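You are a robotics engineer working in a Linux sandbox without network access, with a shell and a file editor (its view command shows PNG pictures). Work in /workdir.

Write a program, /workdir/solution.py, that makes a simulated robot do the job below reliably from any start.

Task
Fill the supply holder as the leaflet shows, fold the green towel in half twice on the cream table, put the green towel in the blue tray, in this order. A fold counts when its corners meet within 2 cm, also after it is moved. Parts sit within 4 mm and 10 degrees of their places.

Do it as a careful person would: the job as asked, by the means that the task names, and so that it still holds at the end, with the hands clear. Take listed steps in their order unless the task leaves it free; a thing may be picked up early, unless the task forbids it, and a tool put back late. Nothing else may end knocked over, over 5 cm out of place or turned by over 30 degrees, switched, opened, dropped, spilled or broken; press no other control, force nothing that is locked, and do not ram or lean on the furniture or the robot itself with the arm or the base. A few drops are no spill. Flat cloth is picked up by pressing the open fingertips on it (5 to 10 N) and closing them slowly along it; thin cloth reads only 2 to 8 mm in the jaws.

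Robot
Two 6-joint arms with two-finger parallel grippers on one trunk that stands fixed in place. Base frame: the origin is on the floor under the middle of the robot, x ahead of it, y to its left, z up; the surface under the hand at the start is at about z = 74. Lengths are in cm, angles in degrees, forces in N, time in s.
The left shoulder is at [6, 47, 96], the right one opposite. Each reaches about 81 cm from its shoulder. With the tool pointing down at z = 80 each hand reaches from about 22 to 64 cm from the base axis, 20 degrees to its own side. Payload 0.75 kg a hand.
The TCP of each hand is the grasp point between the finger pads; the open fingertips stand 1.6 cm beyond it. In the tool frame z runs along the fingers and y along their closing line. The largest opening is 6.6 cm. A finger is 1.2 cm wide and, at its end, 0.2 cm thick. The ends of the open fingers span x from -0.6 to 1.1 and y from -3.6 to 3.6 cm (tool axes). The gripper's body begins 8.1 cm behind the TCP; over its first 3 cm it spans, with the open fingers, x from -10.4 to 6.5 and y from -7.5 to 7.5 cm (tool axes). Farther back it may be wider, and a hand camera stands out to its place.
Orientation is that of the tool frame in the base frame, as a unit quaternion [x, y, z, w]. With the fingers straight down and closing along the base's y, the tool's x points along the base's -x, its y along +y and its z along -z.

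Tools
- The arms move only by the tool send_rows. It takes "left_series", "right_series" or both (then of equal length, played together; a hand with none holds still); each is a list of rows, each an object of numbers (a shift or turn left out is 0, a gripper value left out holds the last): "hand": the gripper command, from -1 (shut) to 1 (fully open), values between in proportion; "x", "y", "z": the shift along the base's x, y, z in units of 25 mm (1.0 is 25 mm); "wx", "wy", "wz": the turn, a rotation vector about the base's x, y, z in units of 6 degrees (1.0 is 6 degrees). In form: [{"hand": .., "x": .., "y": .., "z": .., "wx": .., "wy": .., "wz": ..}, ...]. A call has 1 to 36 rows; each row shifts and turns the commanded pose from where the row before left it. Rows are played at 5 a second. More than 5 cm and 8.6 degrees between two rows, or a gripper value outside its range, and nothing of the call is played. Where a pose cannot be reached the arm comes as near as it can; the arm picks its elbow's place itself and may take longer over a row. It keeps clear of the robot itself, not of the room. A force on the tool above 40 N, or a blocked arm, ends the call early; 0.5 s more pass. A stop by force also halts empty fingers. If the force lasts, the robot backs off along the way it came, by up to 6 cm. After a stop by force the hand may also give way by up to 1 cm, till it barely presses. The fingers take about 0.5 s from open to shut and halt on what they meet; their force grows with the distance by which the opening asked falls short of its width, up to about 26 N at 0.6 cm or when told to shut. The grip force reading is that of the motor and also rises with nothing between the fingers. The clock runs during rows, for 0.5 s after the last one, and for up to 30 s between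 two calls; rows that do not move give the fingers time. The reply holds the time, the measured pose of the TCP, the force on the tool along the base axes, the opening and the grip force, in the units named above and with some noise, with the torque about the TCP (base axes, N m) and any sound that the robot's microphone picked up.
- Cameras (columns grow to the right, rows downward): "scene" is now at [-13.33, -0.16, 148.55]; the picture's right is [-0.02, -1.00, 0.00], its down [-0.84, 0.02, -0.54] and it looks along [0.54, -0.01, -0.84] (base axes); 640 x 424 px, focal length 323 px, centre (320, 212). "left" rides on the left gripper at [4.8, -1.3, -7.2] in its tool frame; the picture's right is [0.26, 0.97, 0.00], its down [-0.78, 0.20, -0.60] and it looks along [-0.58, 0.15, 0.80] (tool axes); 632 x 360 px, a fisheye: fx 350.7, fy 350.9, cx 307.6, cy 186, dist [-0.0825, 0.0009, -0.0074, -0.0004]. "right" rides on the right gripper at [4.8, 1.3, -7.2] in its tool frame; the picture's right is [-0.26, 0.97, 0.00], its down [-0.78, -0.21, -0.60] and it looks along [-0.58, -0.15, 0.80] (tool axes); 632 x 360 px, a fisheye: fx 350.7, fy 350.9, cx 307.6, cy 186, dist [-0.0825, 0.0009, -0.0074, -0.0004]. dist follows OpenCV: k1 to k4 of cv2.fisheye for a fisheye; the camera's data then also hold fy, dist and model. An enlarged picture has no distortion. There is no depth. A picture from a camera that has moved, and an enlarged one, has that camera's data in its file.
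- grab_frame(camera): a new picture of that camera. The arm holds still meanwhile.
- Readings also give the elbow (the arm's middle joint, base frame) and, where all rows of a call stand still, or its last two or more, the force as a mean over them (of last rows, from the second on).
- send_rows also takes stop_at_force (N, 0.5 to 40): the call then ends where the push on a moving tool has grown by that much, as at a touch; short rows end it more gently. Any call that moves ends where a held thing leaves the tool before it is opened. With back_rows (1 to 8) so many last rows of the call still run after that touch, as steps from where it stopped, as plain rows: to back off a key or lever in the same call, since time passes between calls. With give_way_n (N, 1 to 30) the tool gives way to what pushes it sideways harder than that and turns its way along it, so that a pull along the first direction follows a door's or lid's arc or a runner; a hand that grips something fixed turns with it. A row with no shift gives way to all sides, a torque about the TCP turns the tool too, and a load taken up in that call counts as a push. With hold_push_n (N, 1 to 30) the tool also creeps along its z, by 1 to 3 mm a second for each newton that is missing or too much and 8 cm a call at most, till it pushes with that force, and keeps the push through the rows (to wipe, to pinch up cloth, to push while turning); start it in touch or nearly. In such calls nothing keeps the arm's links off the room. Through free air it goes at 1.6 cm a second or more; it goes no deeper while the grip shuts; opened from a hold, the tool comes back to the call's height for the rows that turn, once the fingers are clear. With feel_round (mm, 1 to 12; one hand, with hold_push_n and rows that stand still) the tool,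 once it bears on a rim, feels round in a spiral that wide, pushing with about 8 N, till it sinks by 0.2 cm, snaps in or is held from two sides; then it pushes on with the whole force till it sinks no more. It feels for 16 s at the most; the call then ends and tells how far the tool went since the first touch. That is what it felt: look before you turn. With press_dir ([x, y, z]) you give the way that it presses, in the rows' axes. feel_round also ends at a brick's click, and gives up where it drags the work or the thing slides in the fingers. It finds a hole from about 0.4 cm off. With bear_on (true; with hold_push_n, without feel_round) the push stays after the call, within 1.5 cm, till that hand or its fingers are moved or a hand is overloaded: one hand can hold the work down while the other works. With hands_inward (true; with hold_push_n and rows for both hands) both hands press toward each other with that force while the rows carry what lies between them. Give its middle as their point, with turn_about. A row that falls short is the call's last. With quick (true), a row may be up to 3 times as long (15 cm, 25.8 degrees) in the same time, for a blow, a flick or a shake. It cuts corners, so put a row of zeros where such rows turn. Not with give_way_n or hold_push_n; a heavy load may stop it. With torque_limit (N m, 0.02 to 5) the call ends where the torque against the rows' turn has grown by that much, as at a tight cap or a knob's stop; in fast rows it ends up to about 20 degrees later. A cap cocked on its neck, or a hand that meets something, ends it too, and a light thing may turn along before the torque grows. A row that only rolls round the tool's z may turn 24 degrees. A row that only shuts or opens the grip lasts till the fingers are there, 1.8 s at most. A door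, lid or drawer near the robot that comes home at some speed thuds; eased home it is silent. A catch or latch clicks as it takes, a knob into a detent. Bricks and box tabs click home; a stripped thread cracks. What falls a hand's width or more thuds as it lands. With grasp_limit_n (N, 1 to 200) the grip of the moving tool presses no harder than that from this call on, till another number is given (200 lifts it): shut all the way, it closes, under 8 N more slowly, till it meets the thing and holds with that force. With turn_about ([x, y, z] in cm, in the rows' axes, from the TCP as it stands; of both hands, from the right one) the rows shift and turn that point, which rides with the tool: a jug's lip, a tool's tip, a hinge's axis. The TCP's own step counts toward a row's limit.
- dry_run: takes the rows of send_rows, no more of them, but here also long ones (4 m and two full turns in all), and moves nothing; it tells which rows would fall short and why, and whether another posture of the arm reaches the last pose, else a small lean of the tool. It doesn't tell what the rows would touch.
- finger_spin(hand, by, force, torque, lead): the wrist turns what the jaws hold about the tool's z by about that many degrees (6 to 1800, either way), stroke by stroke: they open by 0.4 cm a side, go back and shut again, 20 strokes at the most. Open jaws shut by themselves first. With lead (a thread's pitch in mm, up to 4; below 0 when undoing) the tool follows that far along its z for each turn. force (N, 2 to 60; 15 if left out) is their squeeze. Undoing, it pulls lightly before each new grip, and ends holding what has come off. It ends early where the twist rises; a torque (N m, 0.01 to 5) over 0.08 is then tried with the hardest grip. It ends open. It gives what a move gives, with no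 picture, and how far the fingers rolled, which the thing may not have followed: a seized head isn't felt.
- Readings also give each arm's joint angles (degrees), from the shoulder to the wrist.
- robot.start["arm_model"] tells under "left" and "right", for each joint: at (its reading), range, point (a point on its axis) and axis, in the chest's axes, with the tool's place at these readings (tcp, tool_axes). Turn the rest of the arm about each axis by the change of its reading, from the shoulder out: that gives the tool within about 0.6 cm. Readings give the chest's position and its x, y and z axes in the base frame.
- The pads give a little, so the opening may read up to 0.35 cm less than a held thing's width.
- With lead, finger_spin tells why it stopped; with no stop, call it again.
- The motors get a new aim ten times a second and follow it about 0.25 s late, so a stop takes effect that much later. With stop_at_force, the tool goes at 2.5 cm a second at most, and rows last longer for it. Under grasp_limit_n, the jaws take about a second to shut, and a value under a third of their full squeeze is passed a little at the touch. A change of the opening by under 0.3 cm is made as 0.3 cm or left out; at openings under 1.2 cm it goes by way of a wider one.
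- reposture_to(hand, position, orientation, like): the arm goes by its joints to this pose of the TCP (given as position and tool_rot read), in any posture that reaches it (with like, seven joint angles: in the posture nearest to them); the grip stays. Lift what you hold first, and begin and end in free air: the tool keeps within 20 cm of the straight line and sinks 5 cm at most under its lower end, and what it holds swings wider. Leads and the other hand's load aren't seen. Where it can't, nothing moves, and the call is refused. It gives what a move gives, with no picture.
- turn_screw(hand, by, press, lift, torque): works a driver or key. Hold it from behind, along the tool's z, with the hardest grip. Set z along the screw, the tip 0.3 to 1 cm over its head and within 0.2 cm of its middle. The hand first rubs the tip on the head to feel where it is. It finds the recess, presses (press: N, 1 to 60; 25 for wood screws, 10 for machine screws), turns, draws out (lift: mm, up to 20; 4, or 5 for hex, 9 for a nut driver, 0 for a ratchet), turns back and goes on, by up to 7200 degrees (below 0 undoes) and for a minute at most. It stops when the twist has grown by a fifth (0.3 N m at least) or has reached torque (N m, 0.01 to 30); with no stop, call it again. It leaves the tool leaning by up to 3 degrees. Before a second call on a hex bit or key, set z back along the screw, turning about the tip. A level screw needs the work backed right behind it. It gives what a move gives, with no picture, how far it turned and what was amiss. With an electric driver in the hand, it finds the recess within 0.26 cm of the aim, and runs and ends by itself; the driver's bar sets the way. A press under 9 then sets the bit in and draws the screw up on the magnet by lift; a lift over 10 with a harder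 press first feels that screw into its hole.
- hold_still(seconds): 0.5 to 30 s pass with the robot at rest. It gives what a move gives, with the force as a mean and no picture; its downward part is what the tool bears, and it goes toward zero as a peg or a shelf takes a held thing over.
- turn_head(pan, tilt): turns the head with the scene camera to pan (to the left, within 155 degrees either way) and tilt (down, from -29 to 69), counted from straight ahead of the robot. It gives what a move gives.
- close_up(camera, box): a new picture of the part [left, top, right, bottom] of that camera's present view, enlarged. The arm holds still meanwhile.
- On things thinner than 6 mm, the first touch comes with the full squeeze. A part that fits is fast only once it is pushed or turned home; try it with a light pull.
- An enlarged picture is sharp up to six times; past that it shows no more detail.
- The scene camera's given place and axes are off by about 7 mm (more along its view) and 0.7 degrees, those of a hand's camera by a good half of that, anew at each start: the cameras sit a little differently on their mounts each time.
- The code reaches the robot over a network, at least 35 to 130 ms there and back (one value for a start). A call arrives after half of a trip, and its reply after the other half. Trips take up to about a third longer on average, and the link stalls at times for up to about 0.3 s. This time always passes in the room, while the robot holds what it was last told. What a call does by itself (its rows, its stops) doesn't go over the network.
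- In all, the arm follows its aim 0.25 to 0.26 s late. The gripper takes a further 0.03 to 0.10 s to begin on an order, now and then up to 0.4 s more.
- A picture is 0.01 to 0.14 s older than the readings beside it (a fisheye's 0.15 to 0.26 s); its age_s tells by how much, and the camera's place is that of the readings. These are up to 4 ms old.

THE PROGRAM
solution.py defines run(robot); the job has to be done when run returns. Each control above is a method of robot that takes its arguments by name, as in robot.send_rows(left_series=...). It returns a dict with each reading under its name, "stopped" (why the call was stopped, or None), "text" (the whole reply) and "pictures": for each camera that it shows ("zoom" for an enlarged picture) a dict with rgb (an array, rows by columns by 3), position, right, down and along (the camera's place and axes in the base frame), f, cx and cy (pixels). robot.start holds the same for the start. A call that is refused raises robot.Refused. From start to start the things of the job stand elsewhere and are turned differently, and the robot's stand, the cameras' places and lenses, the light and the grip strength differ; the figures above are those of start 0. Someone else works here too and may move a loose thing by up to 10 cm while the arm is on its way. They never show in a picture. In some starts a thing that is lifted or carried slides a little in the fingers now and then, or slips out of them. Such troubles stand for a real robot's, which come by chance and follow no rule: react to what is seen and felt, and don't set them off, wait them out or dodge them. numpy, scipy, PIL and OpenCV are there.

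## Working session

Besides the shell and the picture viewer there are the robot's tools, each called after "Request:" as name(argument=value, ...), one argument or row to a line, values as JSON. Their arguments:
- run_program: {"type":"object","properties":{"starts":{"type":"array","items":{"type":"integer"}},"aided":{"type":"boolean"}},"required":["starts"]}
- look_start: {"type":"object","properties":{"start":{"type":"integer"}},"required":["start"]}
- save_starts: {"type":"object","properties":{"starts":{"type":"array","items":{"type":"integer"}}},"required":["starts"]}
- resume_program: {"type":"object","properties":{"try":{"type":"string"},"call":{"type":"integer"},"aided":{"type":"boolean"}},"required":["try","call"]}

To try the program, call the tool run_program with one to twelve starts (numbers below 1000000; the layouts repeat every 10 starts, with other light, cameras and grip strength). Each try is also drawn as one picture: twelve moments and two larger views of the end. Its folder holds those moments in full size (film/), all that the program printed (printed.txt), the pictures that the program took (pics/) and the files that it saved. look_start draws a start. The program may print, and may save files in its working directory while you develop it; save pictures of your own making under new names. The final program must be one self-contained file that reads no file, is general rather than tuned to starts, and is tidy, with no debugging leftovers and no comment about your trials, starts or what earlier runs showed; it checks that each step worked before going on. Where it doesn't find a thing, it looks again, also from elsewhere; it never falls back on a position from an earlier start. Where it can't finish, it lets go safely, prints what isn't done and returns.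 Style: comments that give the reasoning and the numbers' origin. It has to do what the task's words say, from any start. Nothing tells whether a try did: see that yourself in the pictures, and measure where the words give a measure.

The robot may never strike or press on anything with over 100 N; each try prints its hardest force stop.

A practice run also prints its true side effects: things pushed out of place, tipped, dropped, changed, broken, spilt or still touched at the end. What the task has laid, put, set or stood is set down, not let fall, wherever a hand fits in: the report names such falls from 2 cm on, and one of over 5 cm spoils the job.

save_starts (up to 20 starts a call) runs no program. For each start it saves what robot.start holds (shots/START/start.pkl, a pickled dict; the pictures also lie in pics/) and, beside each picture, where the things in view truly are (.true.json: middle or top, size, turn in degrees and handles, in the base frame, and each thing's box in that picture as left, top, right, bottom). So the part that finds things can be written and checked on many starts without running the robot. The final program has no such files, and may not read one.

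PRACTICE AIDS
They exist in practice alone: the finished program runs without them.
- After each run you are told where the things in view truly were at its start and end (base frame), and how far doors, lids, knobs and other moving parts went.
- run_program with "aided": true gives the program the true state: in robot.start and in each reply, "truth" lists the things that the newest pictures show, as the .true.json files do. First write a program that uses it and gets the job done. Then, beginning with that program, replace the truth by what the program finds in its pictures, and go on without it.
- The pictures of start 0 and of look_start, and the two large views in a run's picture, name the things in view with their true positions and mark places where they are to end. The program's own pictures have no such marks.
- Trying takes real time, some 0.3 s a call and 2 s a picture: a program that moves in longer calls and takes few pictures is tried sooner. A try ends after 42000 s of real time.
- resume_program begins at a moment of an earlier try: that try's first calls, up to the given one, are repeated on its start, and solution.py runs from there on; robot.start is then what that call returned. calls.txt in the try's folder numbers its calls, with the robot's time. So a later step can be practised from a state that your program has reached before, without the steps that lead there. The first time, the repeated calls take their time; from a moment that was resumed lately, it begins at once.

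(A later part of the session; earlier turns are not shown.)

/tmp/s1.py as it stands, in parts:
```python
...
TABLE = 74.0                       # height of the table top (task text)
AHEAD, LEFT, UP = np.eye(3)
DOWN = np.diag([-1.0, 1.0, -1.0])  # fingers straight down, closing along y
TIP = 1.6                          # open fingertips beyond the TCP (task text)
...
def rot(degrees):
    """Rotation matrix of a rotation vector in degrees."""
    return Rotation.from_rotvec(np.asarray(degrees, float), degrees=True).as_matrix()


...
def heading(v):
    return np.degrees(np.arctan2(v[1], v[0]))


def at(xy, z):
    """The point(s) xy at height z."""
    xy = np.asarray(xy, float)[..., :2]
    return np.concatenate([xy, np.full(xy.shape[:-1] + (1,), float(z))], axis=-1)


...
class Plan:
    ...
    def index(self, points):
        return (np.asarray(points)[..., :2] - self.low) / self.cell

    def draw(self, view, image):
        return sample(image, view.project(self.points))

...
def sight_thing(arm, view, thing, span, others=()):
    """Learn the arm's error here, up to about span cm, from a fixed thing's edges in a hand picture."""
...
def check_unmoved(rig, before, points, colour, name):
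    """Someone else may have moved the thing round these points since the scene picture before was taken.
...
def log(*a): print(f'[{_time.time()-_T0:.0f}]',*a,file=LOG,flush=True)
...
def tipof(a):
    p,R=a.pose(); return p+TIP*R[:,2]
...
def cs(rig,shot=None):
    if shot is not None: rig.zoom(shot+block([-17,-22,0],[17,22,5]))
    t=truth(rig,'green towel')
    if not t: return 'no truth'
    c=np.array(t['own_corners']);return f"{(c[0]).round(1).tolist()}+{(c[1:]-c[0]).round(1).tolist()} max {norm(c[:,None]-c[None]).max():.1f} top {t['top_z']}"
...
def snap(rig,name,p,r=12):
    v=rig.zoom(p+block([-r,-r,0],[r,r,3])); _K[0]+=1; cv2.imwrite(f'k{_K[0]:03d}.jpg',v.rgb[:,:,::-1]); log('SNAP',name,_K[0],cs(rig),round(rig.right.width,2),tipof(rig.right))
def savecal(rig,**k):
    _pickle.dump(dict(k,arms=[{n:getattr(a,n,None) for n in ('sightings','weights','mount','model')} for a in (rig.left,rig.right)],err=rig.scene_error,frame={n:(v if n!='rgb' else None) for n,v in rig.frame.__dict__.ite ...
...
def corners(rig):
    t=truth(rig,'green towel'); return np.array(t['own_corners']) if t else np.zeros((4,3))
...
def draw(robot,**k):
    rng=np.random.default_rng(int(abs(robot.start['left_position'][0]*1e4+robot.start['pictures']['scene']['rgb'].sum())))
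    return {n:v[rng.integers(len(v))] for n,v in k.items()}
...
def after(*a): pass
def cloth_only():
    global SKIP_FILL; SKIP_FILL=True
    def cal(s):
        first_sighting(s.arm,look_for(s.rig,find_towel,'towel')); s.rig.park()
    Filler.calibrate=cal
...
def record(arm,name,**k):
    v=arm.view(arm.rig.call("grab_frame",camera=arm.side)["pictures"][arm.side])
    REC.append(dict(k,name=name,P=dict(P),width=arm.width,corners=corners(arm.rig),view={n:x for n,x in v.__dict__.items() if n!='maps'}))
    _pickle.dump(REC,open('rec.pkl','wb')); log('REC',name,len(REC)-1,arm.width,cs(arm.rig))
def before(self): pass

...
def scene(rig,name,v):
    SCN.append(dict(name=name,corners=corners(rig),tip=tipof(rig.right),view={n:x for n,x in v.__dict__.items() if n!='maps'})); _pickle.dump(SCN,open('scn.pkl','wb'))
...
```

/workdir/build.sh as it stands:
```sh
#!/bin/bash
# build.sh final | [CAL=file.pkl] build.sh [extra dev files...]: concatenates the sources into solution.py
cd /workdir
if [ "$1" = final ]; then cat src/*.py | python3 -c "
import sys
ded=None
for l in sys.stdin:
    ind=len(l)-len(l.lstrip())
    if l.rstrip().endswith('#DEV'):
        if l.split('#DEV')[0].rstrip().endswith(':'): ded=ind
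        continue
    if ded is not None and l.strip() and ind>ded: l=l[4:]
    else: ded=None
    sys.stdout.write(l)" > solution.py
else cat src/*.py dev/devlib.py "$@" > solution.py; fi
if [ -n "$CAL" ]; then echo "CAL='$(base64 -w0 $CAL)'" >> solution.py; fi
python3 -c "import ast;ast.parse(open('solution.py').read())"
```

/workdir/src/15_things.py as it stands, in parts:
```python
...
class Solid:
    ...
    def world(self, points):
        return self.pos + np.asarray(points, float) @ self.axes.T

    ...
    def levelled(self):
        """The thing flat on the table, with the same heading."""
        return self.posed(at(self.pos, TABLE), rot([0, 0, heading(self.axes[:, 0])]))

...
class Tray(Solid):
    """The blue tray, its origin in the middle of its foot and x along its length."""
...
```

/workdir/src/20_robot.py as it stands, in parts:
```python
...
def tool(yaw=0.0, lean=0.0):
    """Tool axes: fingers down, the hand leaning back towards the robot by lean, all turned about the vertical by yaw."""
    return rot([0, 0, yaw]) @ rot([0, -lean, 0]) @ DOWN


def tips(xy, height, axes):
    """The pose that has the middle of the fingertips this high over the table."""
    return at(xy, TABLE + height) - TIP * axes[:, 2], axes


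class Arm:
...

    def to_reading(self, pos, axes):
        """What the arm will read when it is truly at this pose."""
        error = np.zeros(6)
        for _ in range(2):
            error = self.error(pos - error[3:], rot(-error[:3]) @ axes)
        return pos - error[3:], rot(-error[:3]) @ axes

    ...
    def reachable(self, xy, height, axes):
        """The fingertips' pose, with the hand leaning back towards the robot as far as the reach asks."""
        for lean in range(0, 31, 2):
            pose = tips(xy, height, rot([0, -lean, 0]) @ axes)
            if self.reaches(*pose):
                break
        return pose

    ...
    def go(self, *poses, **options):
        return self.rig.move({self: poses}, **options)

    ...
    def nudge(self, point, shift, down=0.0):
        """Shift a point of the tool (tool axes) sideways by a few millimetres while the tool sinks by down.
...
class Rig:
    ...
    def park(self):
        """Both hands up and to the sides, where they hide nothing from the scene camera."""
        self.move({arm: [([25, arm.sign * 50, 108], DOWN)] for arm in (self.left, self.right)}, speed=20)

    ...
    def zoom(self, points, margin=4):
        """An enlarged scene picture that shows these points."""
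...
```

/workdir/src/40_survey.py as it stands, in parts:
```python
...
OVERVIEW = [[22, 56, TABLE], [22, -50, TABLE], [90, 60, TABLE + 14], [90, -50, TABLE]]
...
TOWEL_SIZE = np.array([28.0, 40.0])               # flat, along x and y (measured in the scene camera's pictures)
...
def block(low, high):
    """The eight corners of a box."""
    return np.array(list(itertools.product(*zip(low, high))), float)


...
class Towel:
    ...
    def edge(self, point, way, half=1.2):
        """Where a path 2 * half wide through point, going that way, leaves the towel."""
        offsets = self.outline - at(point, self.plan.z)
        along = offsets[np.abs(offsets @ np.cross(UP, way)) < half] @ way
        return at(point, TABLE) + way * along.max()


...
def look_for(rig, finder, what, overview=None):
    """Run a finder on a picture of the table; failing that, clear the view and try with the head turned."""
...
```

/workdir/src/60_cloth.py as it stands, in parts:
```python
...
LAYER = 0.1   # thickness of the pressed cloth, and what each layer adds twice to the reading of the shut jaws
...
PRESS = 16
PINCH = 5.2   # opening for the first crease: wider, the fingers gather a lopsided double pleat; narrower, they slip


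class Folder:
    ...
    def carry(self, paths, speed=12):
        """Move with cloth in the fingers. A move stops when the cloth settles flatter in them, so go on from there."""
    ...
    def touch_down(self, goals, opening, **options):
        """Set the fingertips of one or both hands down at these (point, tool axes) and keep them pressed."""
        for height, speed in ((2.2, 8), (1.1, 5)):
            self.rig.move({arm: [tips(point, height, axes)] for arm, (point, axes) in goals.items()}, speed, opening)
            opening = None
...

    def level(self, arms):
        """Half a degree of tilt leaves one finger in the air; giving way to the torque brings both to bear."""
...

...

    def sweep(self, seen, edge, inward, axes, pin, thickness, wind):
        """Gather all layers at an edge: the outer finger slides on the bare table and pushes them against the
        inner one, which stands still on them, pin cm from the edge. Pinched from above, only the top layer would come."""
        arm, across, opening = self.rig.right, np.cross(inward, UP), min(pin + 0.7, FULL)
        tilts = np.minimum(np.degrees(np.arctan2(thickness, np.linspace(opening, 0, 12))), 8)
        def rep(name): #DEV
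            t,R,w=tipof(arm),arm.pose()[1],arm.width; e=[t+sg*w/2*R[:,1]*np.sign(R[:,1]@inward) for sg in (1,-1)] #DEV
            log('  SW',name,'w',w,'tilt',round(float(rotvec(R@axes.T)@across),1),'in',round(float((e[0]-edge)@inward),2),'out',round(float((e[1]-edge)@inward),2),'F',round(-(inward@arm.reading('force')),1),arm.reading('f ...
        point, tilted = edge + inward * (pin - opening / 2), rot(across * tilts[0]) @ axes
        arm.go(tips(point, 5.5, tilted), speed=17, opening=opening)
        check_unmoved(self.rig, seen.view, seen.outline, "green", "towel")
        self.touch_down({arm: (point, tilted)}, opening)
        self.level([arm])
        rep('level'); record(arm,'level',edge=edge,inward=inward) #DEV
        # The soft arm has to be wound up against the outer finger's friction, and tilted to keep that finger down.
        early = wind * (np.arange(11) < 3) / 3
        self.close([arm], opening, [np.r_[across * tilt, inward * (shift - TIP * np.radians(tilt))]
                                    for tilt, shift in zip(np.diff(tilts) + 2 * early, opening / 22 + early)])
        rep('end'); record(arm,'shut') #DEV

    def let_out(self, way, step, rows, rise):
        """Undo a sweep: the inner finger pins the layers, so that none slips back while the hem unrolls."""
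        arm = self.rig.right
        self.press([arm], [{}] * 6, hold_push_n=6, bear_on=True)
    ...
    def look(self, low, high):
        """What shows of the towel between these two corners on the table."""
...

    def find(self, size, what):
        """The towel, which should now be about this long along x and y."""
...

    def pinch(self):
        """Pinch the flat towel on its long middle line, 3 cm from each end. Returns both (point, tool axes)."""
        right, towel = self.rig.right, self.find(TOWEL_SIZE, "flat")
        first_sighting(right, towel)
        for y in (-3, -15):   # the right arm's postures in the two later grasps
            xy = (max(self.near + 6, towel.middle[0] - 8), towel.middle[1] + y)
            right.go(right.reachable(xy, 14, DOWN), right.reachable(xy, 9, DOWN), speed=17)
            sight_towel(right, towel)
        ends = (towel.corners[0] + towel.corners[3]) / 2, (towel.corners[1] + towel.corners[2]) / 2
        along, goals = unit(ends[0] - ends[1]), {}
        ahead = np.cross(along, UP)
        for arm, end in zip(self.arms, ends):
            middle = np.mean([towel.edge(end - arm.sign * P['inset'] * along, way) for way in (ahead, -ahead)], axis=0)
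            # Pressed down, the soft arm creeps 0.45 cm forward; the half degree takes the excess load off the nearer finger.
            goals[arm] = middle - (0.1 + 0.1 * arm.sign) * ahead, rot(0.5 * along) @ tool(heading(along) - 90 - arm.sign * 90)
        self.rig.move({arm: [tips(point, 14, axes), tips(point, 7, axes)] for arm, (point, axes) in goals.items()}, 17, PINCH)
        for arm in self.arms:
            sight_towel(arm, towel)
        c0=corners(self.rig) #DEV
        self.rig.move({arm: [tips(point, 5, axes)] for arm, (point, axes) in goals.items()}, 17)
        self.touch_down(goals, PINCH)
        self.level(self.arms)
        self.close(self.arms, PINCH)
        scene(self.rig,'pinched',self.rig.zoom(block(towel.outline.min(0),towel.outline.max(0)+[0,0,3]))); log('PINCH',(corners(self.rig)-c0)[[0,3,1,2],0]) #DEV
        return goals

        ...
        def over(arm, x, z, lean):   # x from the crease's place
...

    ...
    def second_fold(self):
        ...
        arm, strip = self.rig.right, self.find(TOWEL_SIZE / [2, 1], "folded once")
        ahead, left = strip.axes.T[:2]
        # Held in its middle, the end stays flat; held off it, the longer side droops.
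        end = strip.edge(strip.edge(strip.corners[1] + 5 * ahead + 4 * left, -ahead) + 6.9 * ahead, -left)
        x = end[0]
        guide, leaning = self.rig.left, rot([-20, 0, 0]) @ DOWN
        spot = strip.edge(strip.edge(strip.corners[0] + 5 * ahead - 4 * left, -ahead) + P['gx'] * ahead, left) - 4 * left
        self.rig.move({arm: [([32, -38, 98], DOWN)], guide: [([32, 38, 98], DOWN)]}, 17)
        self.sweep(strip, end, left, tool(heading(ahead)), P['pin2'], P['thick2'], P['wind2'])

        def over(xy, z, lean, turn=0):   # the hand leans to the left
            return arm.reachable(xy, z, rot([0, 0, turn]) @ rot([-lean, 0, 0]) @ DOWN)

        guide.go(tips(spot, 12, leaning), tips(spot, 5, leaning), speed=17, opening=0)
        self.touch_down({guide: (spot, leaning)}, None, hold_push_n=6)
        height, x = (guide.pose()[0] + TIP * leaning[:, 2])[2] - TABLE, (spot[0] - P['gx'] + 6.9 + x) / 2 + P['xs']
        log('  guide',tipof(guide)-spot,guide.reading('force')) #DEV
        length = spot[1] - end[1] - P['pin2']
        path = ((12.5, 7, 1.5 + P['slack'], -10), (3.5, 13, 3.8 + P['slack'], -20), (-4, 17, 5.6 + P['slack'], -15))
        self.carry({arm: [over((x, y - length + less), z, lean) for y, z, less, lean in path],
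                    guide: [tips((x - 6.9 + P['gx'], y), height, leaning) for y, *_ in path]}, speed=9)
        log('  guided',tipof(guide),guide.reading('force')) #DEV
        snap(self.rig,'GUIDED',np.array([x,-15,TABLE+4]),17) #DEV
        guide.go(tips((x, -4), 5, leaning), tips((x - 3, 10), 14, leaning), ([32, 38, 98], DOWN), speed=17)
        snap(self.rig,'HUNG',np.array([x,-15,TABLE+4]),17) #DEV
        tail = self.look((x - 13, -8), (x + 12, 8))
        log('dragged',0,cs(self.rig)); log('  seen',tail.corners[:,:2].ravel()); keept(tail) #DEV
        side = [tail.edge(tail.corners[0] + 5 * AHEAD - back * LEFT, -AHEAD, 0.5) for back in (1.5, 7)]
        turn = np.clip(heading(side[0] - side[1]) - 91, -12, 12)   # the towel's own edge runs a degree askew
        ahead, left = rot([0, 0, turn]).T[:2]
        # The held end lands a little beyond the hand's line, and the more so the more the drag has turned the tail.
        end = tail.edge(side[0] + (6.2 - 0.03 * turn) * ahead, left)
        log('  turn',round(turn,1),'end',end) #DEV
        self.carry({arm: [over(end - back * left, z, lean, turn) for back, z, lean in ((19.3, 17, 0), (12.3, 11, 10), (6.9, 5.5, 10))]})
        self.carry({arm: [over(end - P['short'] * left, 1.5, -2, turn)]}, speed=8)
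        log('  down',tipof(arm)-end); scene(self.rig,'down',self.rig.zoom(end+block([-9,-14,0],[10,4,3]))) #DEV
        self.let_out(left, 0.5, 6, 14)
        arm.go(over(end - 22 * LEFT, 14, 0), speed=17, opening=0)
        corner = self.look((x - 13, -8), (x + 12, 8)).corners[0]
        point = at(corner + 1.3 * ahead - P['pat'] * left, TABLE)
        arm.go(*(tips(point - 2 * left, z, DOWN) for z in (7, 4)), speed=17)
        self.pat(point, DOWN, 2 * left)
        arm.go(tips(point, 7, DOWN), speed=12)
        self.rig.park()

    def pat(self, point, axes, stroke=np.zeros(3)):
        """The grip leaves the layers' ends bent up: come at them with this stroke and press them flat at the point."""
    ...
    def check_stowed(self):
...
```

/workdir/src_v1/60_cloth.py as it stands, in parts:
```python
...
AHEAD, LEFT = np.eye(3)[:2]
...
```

View /tmp/m.png

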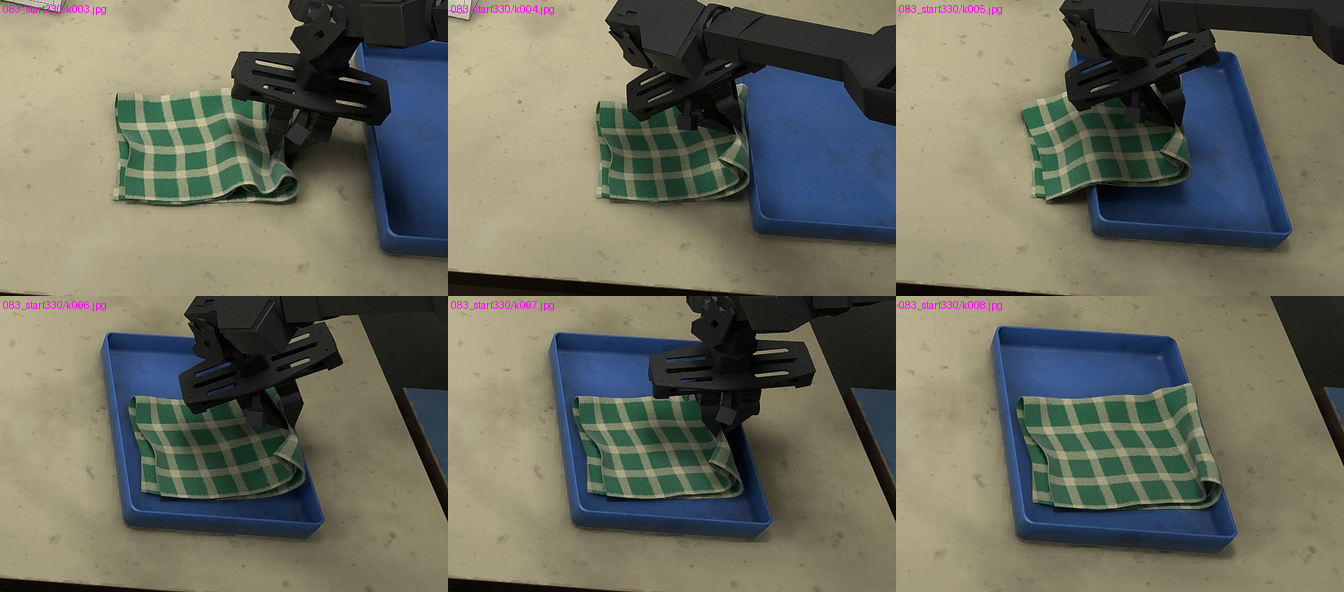

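```bash
cd /workdir
python3 dev/t_s.py 077 078 079 080 | awk '{print $1,$2,$3,$4,$5,$6,$17,$18,$19,$20,$21,$22}' | grep dz | sort -k10 -n | head -60; sed -n '/def transfer/,/def check_stowed/p' dev/cloth_079.py; grep -o "P=draw.*" runs/079_start320/solution.py
```

```text
('dz', 'down') [ 1.24 0.58 -2.61]      
('dz', 'down', 'endy') [ 1.26 0.63      
('dz', 'down', 'lat') [ 1.02 0.73      
('dz', 'down', 'pe') [ 1.19 0.61      
('dz', 'down', 'tipy') [ 1.4 0.23      
('dz', 'down', 'turn') [ 1.24 0.56      
('dz', 'down', 'w') [ 1.19 0.57      
('dz', 'tipy') [ 1.49 0.66 -3.14]      
('dz',) [ 1.42 -2.85] res 0.19      
dz 1.47 0.16 r 0.77 slope      
079 308 s -1.60 lat -0.80 down -0.10 dz 1.06 tipy 0.30
079 327 s -1.10 lat -0.20 down -0.14 dz 1.24 tipy 0.24
080 340 s -1.20 lat -0.10 down -0.04 dz 1.24 tipy 0.28
080 341 s -0.80 lat -0.20 down -0.02 dz 1.24 tipy 0.35
079 314 s -1.20 lat -0.50 down 0.01 dz 1.26 tipy 0.27
077 311 s -1.10 lat 0.70 down 0.04 dz 1.27 tipy 0.45
079 324 s -1.00 lat -0.20 down -0.01 dz 1.28 tipy 0.34
080 337 s -0.90 lat 0.20 down -0.06 dz 1.30 tipy 0.36
077 314 s -1.20 lat 0.00 down 0.03 dz 1.32 tipy 0.27
077 319 s -0.90 lat 0.30 down -0.10 dz 1.34 tipy 0.36
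079 320 s -0.60 lat 0.10 down 0.27 dz 1.34 tipy 0.55
079 328 s -1.00 lat -0.10 down 0.01 dz 1.36 tipy 0.31
080 334 s -0.90 lat -0.10 down 0.01 dz 1.36 tipy 0.28
077 313 s -0.90 lat 0.80 down 0.00 dz 1.42 tipy 0.27
078 304 s -0.60 lat 0.10 down 0.11 dz 1.43 tipy 0.25
080 331 s -1.00 lat -0.20 down -0.07 dz 1.43 tipy 0.27
079 326 s -0.70 lat 0.30 down -0.07 dz 1.44 tipy 0.33
077 307 s -0.80 lat 0.40 down -0.11 dz 1.45 tipy 0.09
078 305 s -2.60 lat 7.00 down 0.13 dz 1.47 tipy 0.23
078 300 s -0.70 lat 0.20 down 0.13 dz 1.49 tipy 0.27
079 325 s -0.50 lat -0.10 down 0.21 dz 1.51 tipy 0.36
079 323 s 0.50 lat 1.20 down -0.08 dz 1.52 tipy -0.02
080 338 s -0.60 lat 0.10 down -0.01 dz 1.52 tipy 0.40
078 301 s -1.00 lat -0.20 down 0.17 dz 1.54 tipy 0.30
078 309 s -0.40 lat 0.00 down -0.08 dz 1.54 tipy 0.06
079 322 s -2.30 lat -0.50 down 0.13 dz 1.54 tipy 0.52
080 330 s -0.50 lat 0.10 down 0.14 dz 1.54 tipy 0.48
078 303 s -1.30 lat 2.30 down -0.32 dz 1.56 tipy -0.11
078 314 s -0.60 lat 0.20 down 0.14 dz 1.56 tipy 0.22
080 339 s -0.80 lat -0.20 down 0.13 dz 1.56 tipy 0.29
077 310 s -0.70 lat 0.70 down -0.09 dz 1.57 tipy 0.29
079 329 s -0.90 lat 0.40 down -0.08 dz 1.58 tipy 0.29
077 235 s -0.60 lat 0.30 down 0.07 dz 1.59 tipy 0.21
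080 333 s -0.30 lat 0.20 down 0.09 dz 1.59 tipy 0.39
078 306 s -0.60 lat 0.80 down -0.12 dz 1.63 tipy 0.18
077 302 s -0.40 lat 0.20 down 0.33 dz 1.64 tipy 0.60
078 302 s -0.40 lat 0.10 down 0.30 dz 1.64 tipy 0.46
080 335 s -0.80 lat -0.10 down 0.08 dz 1.64 tipy 0.21
078 307 s -0.20 lat 0.20 down 0.12 dz 1.67 tipy 0.40
078 311 s -0.50 lat 0.70 down 0.05 dz 1.68 tipy 0.16
080 336 s -0.50 lat 0.10 down 0.03 dz 1.68 tipy 0.15
079 321 s -0.20 lat 0.40 down 0.17 dz 1.73 tipy 0.26
080 332 s -0.90 lat -0.10 down 0.05 dz 1.75 tipy 0.19
    def transfer(self):
        """Lift the folded towel by its open end and lay it into the tray, drawing it towards the robot."""
        arm = self.rig.right
        self.find(TOWEL_SIZE / 2, "folded twice")
        savecal(self.rig,edge=self.near-2); before(self) #DEV
        overview = self.rig.zoom(OVERVIEW)
        tray = look_for(self.rig, find_tray, "the tray", overview).levelled()
        way, side = tray.axes.T[:2]
        rim = tray.world(block(at(-Tray.HALF, 0), at(Tray.HALF + [3, 0], 0)))   # its far wall hides 3 cm of table

        def pose(xy, z, yaw, lean=0):
            return arm.reachable(xy, z, rot([0, 0, heading(way)]) @ rot([0, -lean, 0]) @ tool(yaw))

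        for z in (14, 7):
            arm.go(pose(tray.world([-5, -5, 0]), z, 90), speed=17)
            view = arm.look()
            check_unmoved(self.rig, overview, rim, "blue", "tray")
            sight_thing(arm, view, tray, 1.2)
        arm.go(pose(tray.world([-5, -5, 0]), 16, 90), ([32, -38, 98], DOWN), speed=17)
        pack = self.find(TOWEL_SIZE / 2, "folded twice")
        ahead, left = pack.axes.T[:2]
        end = pack.edge(pack.corners[0] + P['d'] * ahead, left)
        self.sweep(pack, end, -left, arm.reachable(end, 0, tool(heading(ahead)))[1], P['pin'], 0.5, P['wind'])
        start = arm.pose()[0]

        lay = [(9.5, 22, 15), (9, 17, 20), (4.5, 11.5, 25), (-1, 7, 25), (-7.5, 3.8, 10), (-9.2, 2, 0)]   # along the tray, height, lean
        lay = [pose(tray.pos + x * way + (P['d'] - 6.8) * side, z, 90, lean) for x, z, lean in lay]
        self.carry({arm: [pose(start - P['lift'] * LEFT, 7, 0)]})
        scene(self.rig,'raised',self.rig.zoom(end+block([-9,-14,0],[12,4,8]))); record(arm,'raised') #DEV
        self.carry({arm: [pose(start - 5 * LEFT, 22, 0)]})
        record(arm,'hung') #DEV
        self.carry({arm: [pose((start + lay[0][0]) / 2, 24, 45, 10)] + lay[:2]})
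        self.carry({arm: lay[2:5]})
        self.carry({arm: lay[5:]}, speed=8)
        pinned = at(self.let_out(way, 0.37, 8, 8) - 0.8 * side, TABLE + Tray.FLOOR)
        record(arm,'lifted') #DEV
        for back in P['pats']:
            self.pat(pinned - back * way, lay[-1][1])
        arm.go(pose(pinned, 10, 90), speed=12)
        record(arm,'patted') #DEV
        arm.go(pose(tray.pos, 16, 90), speed=17)
        self.rig.park()
        scene(self.rig,'end',self.rig.zoom(tray.world(block([-14,-11,0],[0,2,4])))); snap(self.rig,'END',tray.pos) #DEV
        after(self,tray,pose) #DEV

    def check_stowed(self):
P=draw(robot,gx=[6.0],xs=[0.],slack=[2.0],short=[4.0],pin2=[5.3],wind2=[0.3],thick2=[0.11],pat=[1.8],d=[2.5],pin=[6.0],wind=[1.5],lift=[0.],pats=[(1.8,3.2,4.4)]); log('VAR',{k:P[k] for k in('short',)})
```

```bash
cd /workdir; python3 - <<'EOF'
import glob,re
rows=[]
for d in sorted(glob.glob('runs/07[5-9]_*')+glob.glob('runs/080_*')):
    L=open(d+'/log.txt').read().split('\n'); k=[i for i,l in enumerate(L) if 'SW level' in l]; e=[l for l in L if 'SNAP END' in l]
    if len(k)<2 or not e: continue
    w2=float(re.search(r' w (\S+)',[l for l in L if 'SW end' in l][0]).group(1))
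    L=L[k[-1]:]; ws=float(re.search(r' w (\S+)',[l for l in L if 'SW end' in l][0]).group(1))
    w=[float(re.search(r'\), (\S+)\)\]',l).group(1)) for l in L if 'carried' in l]
    rows.append((w[0],d[5:8],d[-3:],w2,ws,w[:3],w[-1],re.search(r'max (\S+)',e[-1]).group(1)))
for r in sorted(rows): print(*r[1:])
EOF
```

```text
079 314 0.58 0.52 [0.36, 0.36, 0.36] 0.36 3.4
080 337 0.27 0.39 [0.36, 0.36, 0.36] 0.33 14.6
080 334 0.65 0.92 [0.37, 0.37, 0.37] 0.37 2.0
079 308 0.28 0.88 [0.38, 0.38, 0.38] 0.38 17.1
079 327 0.61 0.42 [0.38, 0.42, 0.38] 0.38 4.8
080 340 0.68 1.13 [0.38, 0.38, 0.38] 0.35 18.0
076 314 0.32 0.68 [0.4, 0.4, 0.4] 0.4 14.8
080 339 0.25 0.42 [0.4, 0.4, 0.4] 0.38 4.1
079 324 0.66 1.0 [0.41, 0.41, 0.41] 0.41 2.7
075 310 0.29 0.8 [0.42, 0.42, 0.42] 0.42 3.3
078 302 0.31 1.05 [0.43, 0.43, 0.43] 0.43 16.7
079 323 0.29 0.61 [0.43, 0.43, 0.43] 0.43 3.2
080 331 0.79 0.56 [0.43, 0.43, 0.43] 0.4 4.0
075 319 0.29 0.86 [0.44, 0.44, 0.44] 0.44 3.1
077 311 0.39 0.75 [0.44, 0.44, 0.44] 0.44 2.9
076 307 0.28 0.76 [0.45, 0.45, 0.45] 0.45 1.6
078 309 0.36 0.62 [0.45, 0.45, 0.45] 0.45 3.7
078 311 0.66 0.78 [0.46, 0.46, 0.44] 0.44 15.0
079 321 0.3 0.77 [0.46, 0.46, 0.46] 0.46 3.6
080 341 0.3 0.66 [0.46, 0.46, 0.46] 0.46 1.4
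077 302 0.27 0.78 [0.47, 0.47, 0.47] 0.43 4.7
080 332 0.36 0.86 [0.47, 0.47, 0.47] 0.47 1.5
079 328 0.62 0.53 [0.48, 0.48, 0.48] 0.46 1.7
079 329 0.27 0.69 [0.48, 0.48, 0.48] 0.45 2.7
077 314 0.68 0.88 [0.49, 0.49, 0.49] 0.49 2.7
077 319 0.57 0.81 [0.49, 0.49, 0.49] 0.47 1.8
080 335 0.78 0.68 [0.49, 0.49, 0.49] 0.47 1.4
076 235 0.3 0.67 [0.5, 0.46, 0.46] 0.46 1.6
077 307 0.28 0.67 [0.5, 0.5, 0.48] 0.48 1.8
075 315 0.76 0.74 [0.52, 0.52, 0.52] 0.52 1.7
078 307 0.28 0.64 [0.53, 0.53, 0.53] 0.5 7.5
079 320 0.27 0.69 [0.53, 0.53, 0.53] 0.5 1.9
079 326 0.27 0.68 [0.53, 0.53, 0.53] 0.53 1.7
078 300 0.65 0.83 [0.54, 0.54, 0.53] 0.53 1.8
078 303 0.75 0.69 [0.54, 0.54, 0.54] 0.54 3.8
078 306 0.26 1.2 [0.54, 0.54, 0.54] 0.51 11.1
075 313 0.35 0.7 [0.55, 0.52, 0.52] 0.52 2.9
076 319 0.31 0.62 [0.55, 0.52, 0.52] 0.52 4.5
080 333 0.29 0.7 [0.55, 0.55, 0.48] 0.48 2.2
079 325 0.69 0.66 [0.56, 0.56, 0.56] 0.53 1.8
078 304 0.64 0.75 [0.59, 0.55, 0.55] 0.55 1.8
080 330 0.25 0.76 [0.59, 0.59, 0.59] 0.5 1.7
076 303 0.3 0.84 [0.6, 0.51, 0.51] 0.51 1.8
075 311 0.73 0.77 [0.61, 0.53, 0.53] 0.53 2.5
076 310 0.61 0.8 [0.61, 0.51, 0.51] 0.51 2.2
078 314 0.23 0.74 [0.61, 0.5, 0.5] 0.5 15.8
077 235 0.29 0.72 [0.62, 0.62, 0.58] 0.56 1.4
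078 301 0.38 0.8 [0.62, 0.48, 0.47] 0.47 32.0
076 313 0.29 0.81 [0.64, 0.61, 0.61] 0.52 1.3
077 310 0.26 1.15 [0.64, 0.61, 0.61] 0.61 2.2
075 317 0.3 0.85 [0.65, 0.61, 0.53] 0.52 1.6
075 314 0.61 1.3 [0.67, 0.61, 0.59] 0.52 2.1
077 313 0.29 0.9 [0.67, 0.61, 0.61] 0.52 1.8
076 311 0.27 0.85 [0.71, 0.37, 0.37] 0.37 17.1
080 338 0.29 0.81 [0.75, 0.75, 0.75] 0.66 1.7
075 318 0.3 0.92 [0.76, 0.7, 0.7] 0.7 1.7
080 336 0.7 0.9 [0.8, 0.8, 0.8] 0.54 1.9
079 322 0.63 0.87 [0.81, 0.81, 0.81] 0.81 22.6
078 305 0.47 1.14 [0.99, 0.99, 0.93] 0.93 8.4
```

```bash
cd /workdir; python3 - <<'EOF'
s=open('src/60_cloth.py').read()
a=s.index("    def transfer(self):"); b=s.index("    def check_stowed(self):")
new='''    def lay_down(self, way, floor):
        """Let go of the folded towel's hem, which lies that way from the towel's end, and press it flat."""
        arm = self.rig.right
        axes = arm.pose()[1]
        pinned = at(self.let_out(way, 0.37, 8, 8) - 0.8 * np.cross(UP, way), TABLE + floor)
        record(arm,'lifted') #DEV
        for back in (1.8, 3.2, 4.4):   # along what was the hem
            self.pat(pinned - back * way, axes)
        arm.go(tips(pinned, 10, axes), speed=12)
        record(arm,'patted') #DEV

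    def pick_up(self, tries=3):
        """Take the folded towel by its open end, close to the corners, and lift that end."""
        arm = self.rig.right
        for attempt in range(tries):
            pack = self.find(TOWEL_SIZE / 2, "folded twice")
            ahead, left = pack.axes.T[:2]
            end = pack.edge(pack.corners[0] + HOLD * ahead, left)
            self.sweep(pack, end, -left, arm.reachable(end, 0, tool(heading(ahead)))[1], P['pin'], 0.5, 1.5, exact=True)
            start = arm.pose()[0]
            self.carry({arm: [arm.reachable(start, 7, DOWN)]})
            scene(self.rig,'raised',self.rig.zoom(end+block([-9,-14,0],[12,4,8]))); record(arm,'raised') #DEV
            if arm.width > 4.45 * LAYER or attempt == tries - 1:
                return
            print("The fingers do not hold all four layers: taking the towel again.")
            log('REGRIP',arm.width) #DEV
            self.carry({arm: [arm.reachable(start + 1.5 * left, 2, DOWN)]}, speed=8)
            self.lay_down(-left, 0)
            arm.go(([32, -38, 98], DOWN), speed=17)

    def transfer(self):
        """Lift the folded towel by its open end and lay it into the tray, drawing it towards the robot."""
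        arm = self.rig.right
        self.find(TOWEL_SIZE / 2, "folded twice")
        savecal(self.rig,edge=self.near-2); before(self) #DEV
        overview = self.rig.zoom(OVERVIEW)
        tray = look_for(self.rig, find_tray, "the tray", overview).levelled()
        way, side = tray.axes.T[:2]
        rim = tray.world(block(at(-Tray.HALF, 0), at(Tray.HALF + [3, 0], 0)))   # its far wall hides 3 cm of table

        def pose(xy, z, yaw, lean=0):
            return arm.reachable(xy, z, rot([0, 0, heading(way)]) @ rot([0, -lean, 0]) @ tool(yaw))

        for z in (14, 7):
            arm.go(pose(tray.world([-5, -5, 0]), z, 90), speed=17)
            view = arm.look()
            check_unmoved(self.rig, overview, rim, "blue", "tray")
            sight_thing(arm, view, tray, 1.2)
        arm.go(pose(tray.world([-5, -5, 0]), 16, 90), ([32, -38, 98], DOWN), speed=17)
        self.pick_up()
        start = arm.pose()[0]
        lay = [(9.5, 22, 15), (9, 17, 20), (4.5, 11.5, 25), (-1, 7, 25), (-7.5, 3.8, 10), (-9.2, 2, 0)]   # along the tray, height, lean
        lay = [pose(tray.pos + x * way + (HOLD - 6.8) * side, z, 90, lean) for x, z, lean in lay]
        self.carry({arm: [pose(start - 5 * LEFT, 22, 0)]})
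        self.carry({arm: [pose((start + lay[0][0]) / 2, 24, 45, 10)] + lay[:2]})
        self.carry({arm: lay[2:5]})
        self.carry({arm: lay[5:]}, speed=8)
        self.lay_down(way, Tray.FLOOR)
        arm.go(pose(tray.pos, 16, 90), speed=17)
        self.rig.park()
        scene(self.rig,'end',self.rig.zoom(tray.world(block([-14,-11,0],[0,2,4])))); snap(self.rig,'END',tray.pos) #DEV
        after(self,tray,pose) #DEV

'''
s=s[:a]+new+s[b:]
s=s.replace("PINCH = 5.2   #","PINCH = 4.5   #").replace("they slip\n","they slip\nHOLD = 2.5    # how far from its corners the folded towel is held: nearer to the stiff first crease, that would kink\n",1)
s=s.replace("P['inset']","2.7").replace("P['gx']","6").replace(" + P['xs']","").replace("P['pin2']","5.3").replace("P['thick2']","0.11").replace("P['wind2']","0.3").replace("P['pat']","1.8")
s=s.replace("((12.5, 7, 1.5 + P['slack'], -10), (3.5, 13, 3.8 + P['slack'], -20), (-4, 17, 5.6 + P['slack'], -15))","((12.5, 7, 3.5, -10), (3.5, 13, 5.8, -20), (-4, 17, 7.6, -15))")
s=s.replace("def sweep(self, seen, edge, inward, axes, pin, thickness, wind):","def sweep(self, seen, edge, inward, axes, pin, thickness, wind, exact=False):")
s=s.replace("""        self.level([arm])
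        rep('level')""","""        self.level([arm])
        for _ in range(2 * exact):
            miss = pin - 0.25 - (arm.fingertips() - edge) @ inward - arm.width / 2   # it creeps 0.25 cm as it is pressed
            if abs(miss) < 0.11:
                break
            rep('placed') #DEV
            point = point + miss * inward
            arm.go(tips(point, 4, tilted), speed=12)
            self.touch_down({arm: (point, tilted)}, None)
            self.level([arm])
        rep('level')""")
s=s.replace("""        self.carry({arm: [over(end - P['short'] * left, 1.5, -2, turn)]}, speed=8)
""","""        # The hem sticks where it first touches, so it is brought over its place and then straight down.
        place = end - P['short'] * left
        self.carry({arm: [over(place, 3.3, -2, turn)]}, speed=8)
        log('  above',tipof(arm)-end,cs(self.rig)) #DEV
        for height in (2.7, 2.0, 1.3):
            miss = at(place, TABLE + height) - arm.fingertips()
            arm.nudge([0, 0, TIP], miss, -miss[2])
            log('  nudged',tipof(arm)-end) #DEV
""")
open('src/60_cloth.py','w').write(s)
s=open('src/20_robot.py').read()
s=s.replace('''    def to_reading(self''','''    def fingertips(self):
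        """Best estimate of the point between the fingertips."""
        pos, axes = self.pose()
        return pos + TIP * axes[:, 2]

    def to_reading(self''',1)
open('src/20_robot.py','w').write(s)
EOF
cat > dev/exp51.py <<'EOF'
_run=run
def run(robot):
    global P; cloth_only()
    P=draw(robot,short=[4.25,4.5],pin=[6.15]); log('VAR',P)
    _run(robot)
EOF
./build.sh dev/exp51.py; grep -n "P\[" src/*.py | cut -c1-120; python3 dev/mock.py | tail -2; grep -c . /tmp/mock/log.txt; grep -E "nudged|placed|above" /tmp/mock/log.txt | cut -c1-120; cat src/50_fill.py
```

```text
src/60_cloth.py:221:        place = end - P['short'] * left
src/60_cloth.py:266:            self.sweep(pack, end, -left, arm.reachable(end, 0, tool(heading(ahead)))[1], P['pin'], 0
All done.
mock ok, calls 150
66
[1]   above [ 0.33 -4.49  3.3 ] [0.0, 0.0, 0.0]+[[0.0, 0.0, 0.0], [0.0, 0.0, 0.0], [0.0, 0.0, 0.0]] max 0.0 top 75
[1]   nudged [ 0.33 -4.49  2.7 ]
[1]   nudged [ 0.33 -4.49  2.  ]
[1]   nudged [ 0.33 -4.49  1.3 ]
[2]   SW placed w 6.6 tilt 4.3 in 6.13 out -0.43 F -0.1 -0.3 T 0.0

# ---------------------------------------------------------------- filling the holder

PAD = np.array([0.12, 0.0, 0.7])   # the middle of the finger pads, tool axes
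GRIP = 20                          # N: holds the parts against the push into their seats and spares the bottle


class Filler:
    """Puts the parts into the holder with the left hand."""

    def __init__(self, rig, holder, leaflet, seats):
        self.rig, self.arm, self.holder, self.leaflet, self.seats = rig, rig.left, holder, leaflet, seats
        self.parts = {}      # by name, where last seen
        self.seated = set()

    def seat(self, part):
        """Where the part's foot belongs."""
        return self.holder.world([*self.seats[part.name][:2], Holder.FLOOR])

    def others(self, part):
        return [p for name, p in self.parts.items() if name != part.name]

    def survey(self):
        """Find the parts on the table, with the hands parked."""
        view = self.rig.zoom(self.holder.pos + block([-26, -16, 0], [16, 24, 6]))
        feet = area(self.holder.pos, 28, TABLE)
        feet = feet[view.inside(view.project(feet))]
        for part in PARTS:
            if part.name not in self.seated:
                found = locate(view, part, feet)
                log(part.name,found and found.pos) #DEV
                if found:
                    self.parts[part.name] = found
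                else:
                    self.parts.pop(part.name, None)

    def calibrate(self):
        """Learn the left arm's error: roughly from the towel's checks, then from the holder itself."""
        self.survey()
        first_sighting(self.arm, look_for(self.rig, find_towel, "the towel"))
        self.arm.go((self.holder.world([0, 0, 12]), tool(0, 10)))
        if not sight_thing(self.arm, self.arm.look(), self.holder, 1.4, list(self.parts.values())):
            raise Setback("the left hand's camera does not recognise the holder")

    @staticmethod
    def grip_height(part):
        """Of the pads over the part's foot: the fingertips have to stay above the rail when it is in a pocket."""
        return 1.9 if part.name.endswith("spool") else 2.7

    @staticmethod
    def opening(part):
        return min(2 * part.radius + 2.0, 6.5)

    def grasp_pose(self, part, foot, axes):
        return foot + UP * self.grip_height(part) - axes @ PAD, axes

    @staticmethod
    def clearance(pose, points, obstacles):
        return min(thing.distance(pose[0] + points @ pose[1].T).min() for thing in obstacles)

    def plans(self, part):
        """Tool axes for picking the part up and for setting it down, the roomiest pairs first.

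        Both have the same lean, so that the part stays upright; a lean also gives reach.
        """
        obstacles, found = self.others(part) + [self.holder, self.leaflet], []
        front = heading(self.holder.axes[:, 0])
        for lean in (10, 15, 20, 25, 0):
            choices = []
            for foot, opening, yaws in ((part.pos, self.opening(part), range(-100, 101, 10)),
                                        (self.seat(part), 2 * part.radius + 0.9, range(-40, 41, 10))):
                poses = {yaw: self.grasp_pose(part, foot, tool(front + yaw, lean)) for yaw in yaws}
                choices.append([(min(self.clearance(pose, hand_points(opening), obstacles), 1.0) - 0.004 * abs(yaw), pose[1])
                                for yaw, pose in poses.items() if self.arm.reaches(pose[0] + UP * 5, pose[1])])
            found += [(min(a, b) + 0.3 * (a + b) - 0.01 * abs(lean - 10), pick, place)
                      for (a, pick), (b, place) in itertools.product(*choices)]
        found.sort(key=lambda plan: -plan[0])
        log('plans',[(round(s,2),rotvec(a@DOWN.T).round(),rotvec(b@DOWN.T).round()) for s,a,b in found[:1]]) #DEV
        return [plan[1:] for plan in found]

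    def travel(self, pos, axes, held=None, opening=None):
        """Up, across and down, no higher than is needed to clear the things on the way by 1.5 cm."""
        now, now_axes = self.arm.pose()
        points, obstacles = hand_points(opening or self.arm.width), list(self.parts.values())
        if held:
            points = np.vstack([points, held.world(ring([0, 0, 0], held.radius, 1.0)[:, :3]), held.pos])
            obstacles = self.others(held)
        turn, shares = rotvec(axes @ now_axes.T), np.linspace(0, 1, int(norm(pos - now)) + 4)
        way = np.vstack([at(now + t * (pos - now), 0) + points @ (rot(t * turn) @ now_axes).T for t in shares])
        height = min(now[2], pos[2])
        while min(thing.distance(way + UP * height).min() for thing in obstacles + [self.holder]) < 1.5:
            height += 0.5
        stopped = self.arm.go((at(now, max(height, now[2])), now_axes), (at(pos, max(height, pos[2])), axes), (pos, axes),
                              speed=17, opening=opening)
        log(' travel',round(height-TABLE,1),self.arm.pose()[0]-pos,stopped) #DEV
        self.check_grip(held)
        if norm(self.arm.pose()[0] - pos) > 2:   # the high corner of the way was just out of reach
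            self.arm.go((pos, axes), speed=10)

    def check_grip(self, held):
        if held and abs(self.arm.width - 2 * held.radius) > 0.8:
            raise Setback(f"the {held.name} is not in the fingers")

    def sight_held(self, view, held):
        """The held part in tool axes, from a hand picture; None if it doesn't show where it should."""
        part = held.posed(view.tcp + view.tool @ held.pos, view.tool @ held.axes)
        mask = finger_mask(self.arm, view, 5)
        pivot = part.world([0, 0, self.grip_height(part)])
        change, share = align(view, part, [3, 3, 0, 0.3, 0.3, 0.3], (20, 14, 9, 6, 4, 3, 2), pivot, others=[self.holder], mask=mask)
        part = part.moved(change, pivot)
        log(' held',change,round(share,2),part.axes[:,2]) #DEV
        return part.posed(view.tool.T @ (part.pos - view.tcp), view.tool.T @ part.axes)

    def in_room(self, held):
        tcp, axes = self.arm.pose()
        return held.posed(tcp + axes @ held.pos, axes @ held.axes)

    def hover(self, part):
        """Get the open hand over the part, following it if it has been moved. Returns it as seen from there
        and the tool axes for picking it up and for setting it down."""
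        for _ in range(3):
            pick, place = self.plans(part)[0]
            above = at(self.grasp_pose(part, part.pos, pick)[0], TABLE + part.height + 3.5)
            self.travel(above, pick, opening=self.opening(part))
            view = self.arm.look()
            mask = finger_mask(self.arm, view)
            seen = locate(view, part, area(part.pos, 11, TABLE), self.others(part) + [self.holder], mask, lift=0.4)
            log(' seen',seen and seen.pos-part.pos) #DEV
            keep(view,[seen or part],[],mask) #DEV
            if seen is None:
                break
            if norm(seen.pos - part.pos) < 1.5:
                return seen, pick, place
            part = self.parts[part.name] = seen.levelled()
        raise Setback(f"the {part.name} is no longer where it was")

    def pick(self, part):
        """Take the part up; returns it in tool axes, and the tool axes for setting it down."""
        arm = self.arm
        seen, pick, place = self.hover(part)
        pos, _ = self.grasp_pose(part, seen.pos, pick)
        arm.go((at(pos, arm.pose()[0][2] - 1), pick), (pos + UP, pick), speed=10)
        arm.go((pos, pick), speed=5)
        miss = pos - arm.pose()[0]
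        log(' at',miss) #DEV
        if norm(miss[:2]) > 0.2:
            arm.nudge(PAD, miss)
        tcp, axes = arm.pose()
        arm.grip(0, rows=5, grasp_limit_n=GRIP)
        log(' grip',arm.width,arm.pose()[0]-pos) #DEV
        held = seen.posed(axes.T @ (seen.pos - tcp) * [1, 0, 1], axes.T)
        self.check_grip(held)
        return held, place

    def sight(self, held):
        view = self.arm.look()
        held = self.sight_held(view, held)
        sight_thing(self.arm, view, self.holder, 0.6, self.others(held) + [self.in_room(held)])
        log(' foot',self.in_room(held).pos-self.seat(held),'true',tfoot(self.rig,held)) #DEV
        return held

    def lower(self, held, rim):
        """Steer the part down into its seat in small steps, till it bears on something.

        The seats leave 0.17 cm of room a side. The arm is soft, so the push is gentle as long as the command
        is no more than 0.6 cm ahead of the part; on the rim, it then drops in as soon as it is steered right.
        """
        seat, ahead, stalls = self.seat(held), 0.0, 0
        for _ in range(22):
            miss = self.in_room(held).pos - seat
            over, off = miss[2] - rim, norm(miss[:2])
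            if over > 0.7:
                down = over - 0.4
            elif over > -0.3:
                down = 0.3 if off < 0.12 + 0.3 * max(over, 0) or over < 0.1 else 0.0
            else:
                down = np.clip(miss[2] + 0.2, 0.3, 0.6)
            down = min(down, max(0.6 - ahead, 0) if over < 0.15 else 9)
            stalls += ahead > 0.45
            log('   step',miss,round(down,2),round(ahead,2),self.arm.reading('force')) #DEV
            if miss[2] < 0.1 or stalls > (0 if miss[2] < 0.4 else 4):
                return
            self.arm.nudge(held.pos, -miss * (0.8 if off > 0.06 else 0), down)
            self.check_grip(held)
            sunk = miss[2] - (self.in_room(held).pos - seat)[2]
            ahead = max(ahead + down - sunk, 0) if over - sunk < 0.15 else 0.0

    def place(self, held, axes):
        arm, seat = self.arm, self.seat(held)
        rim = (Holder.PEG_TOP if held.name.endswith("spool") else Holder.RAIL_TOP) - Holder.FLOOR
        self.travel(seat + UP * (rim + 1.7) - axes @ held.pos, axes, held)
        held = self.sight(held)
        for _ in range(5):
            part = self.in_room(held)
            if norm((part.pos - seat)[:2]) > 0.8 or part.axes[2, 2] < 0.997 or part.pos[2] < seat[2] + rim + 0.3:
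                tcp, now = arm.pose()
                axes = rot(np.degrees(np.cross(part.axes[:, 2], UP))) @ now
                pos = seat + UP * (rim + 1.0) - axes @ held.pos
                arm.go((at(tcp, pos[2] + 0.8), now), (pos + 0.8 * UP, axes), (pos, axes), speed=6)
                held = self.sight(held)
            self.lower(held, rim)
            held = self.sight(held)
            if self.in_room(held).pos[2] < seat[2] + 0.4:
                break
            log(' RETRY') #DEV
        arm.grip(2 * held.radius + 0.9, rows=3)
        tcp, now = arm.pose()
        arm.go((tcp + UP * (held.height - self.grip_height(held) + 2.5), now), speed=10)
        self.parts[held.name] = held.posed(seat, np.eye(3))
        self.seated.add(held.name)

    def fetch(self, part, fresh):
        if next(fresh, True):
            self.survey()
        if part.name not in self.parts:
            raise Setback(f"cannot find the {part.name}")
        self.place(*self.pick(self.parts[part.name]))

    def fill(self):
        for part in PARTS:
            log('==',part.name) #DEV
            persist(self.rig, self.fetch, part, iter([False]), tries=4)
        self.rig.withdraw()
        view = self.rig.zoom(self.holder.world(block([-2, -12, 0], [14, 12, 8])))
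        for part in PARTS:
            seen = locate(view, part, area(self.seat(part), 2, self.seat(part)[2]), self.others(part) + [self.holder])
            log('CHECK',part.name,seen and seen.pos-self.seat(part),tfoot(self.rig,part)) #DEV
```

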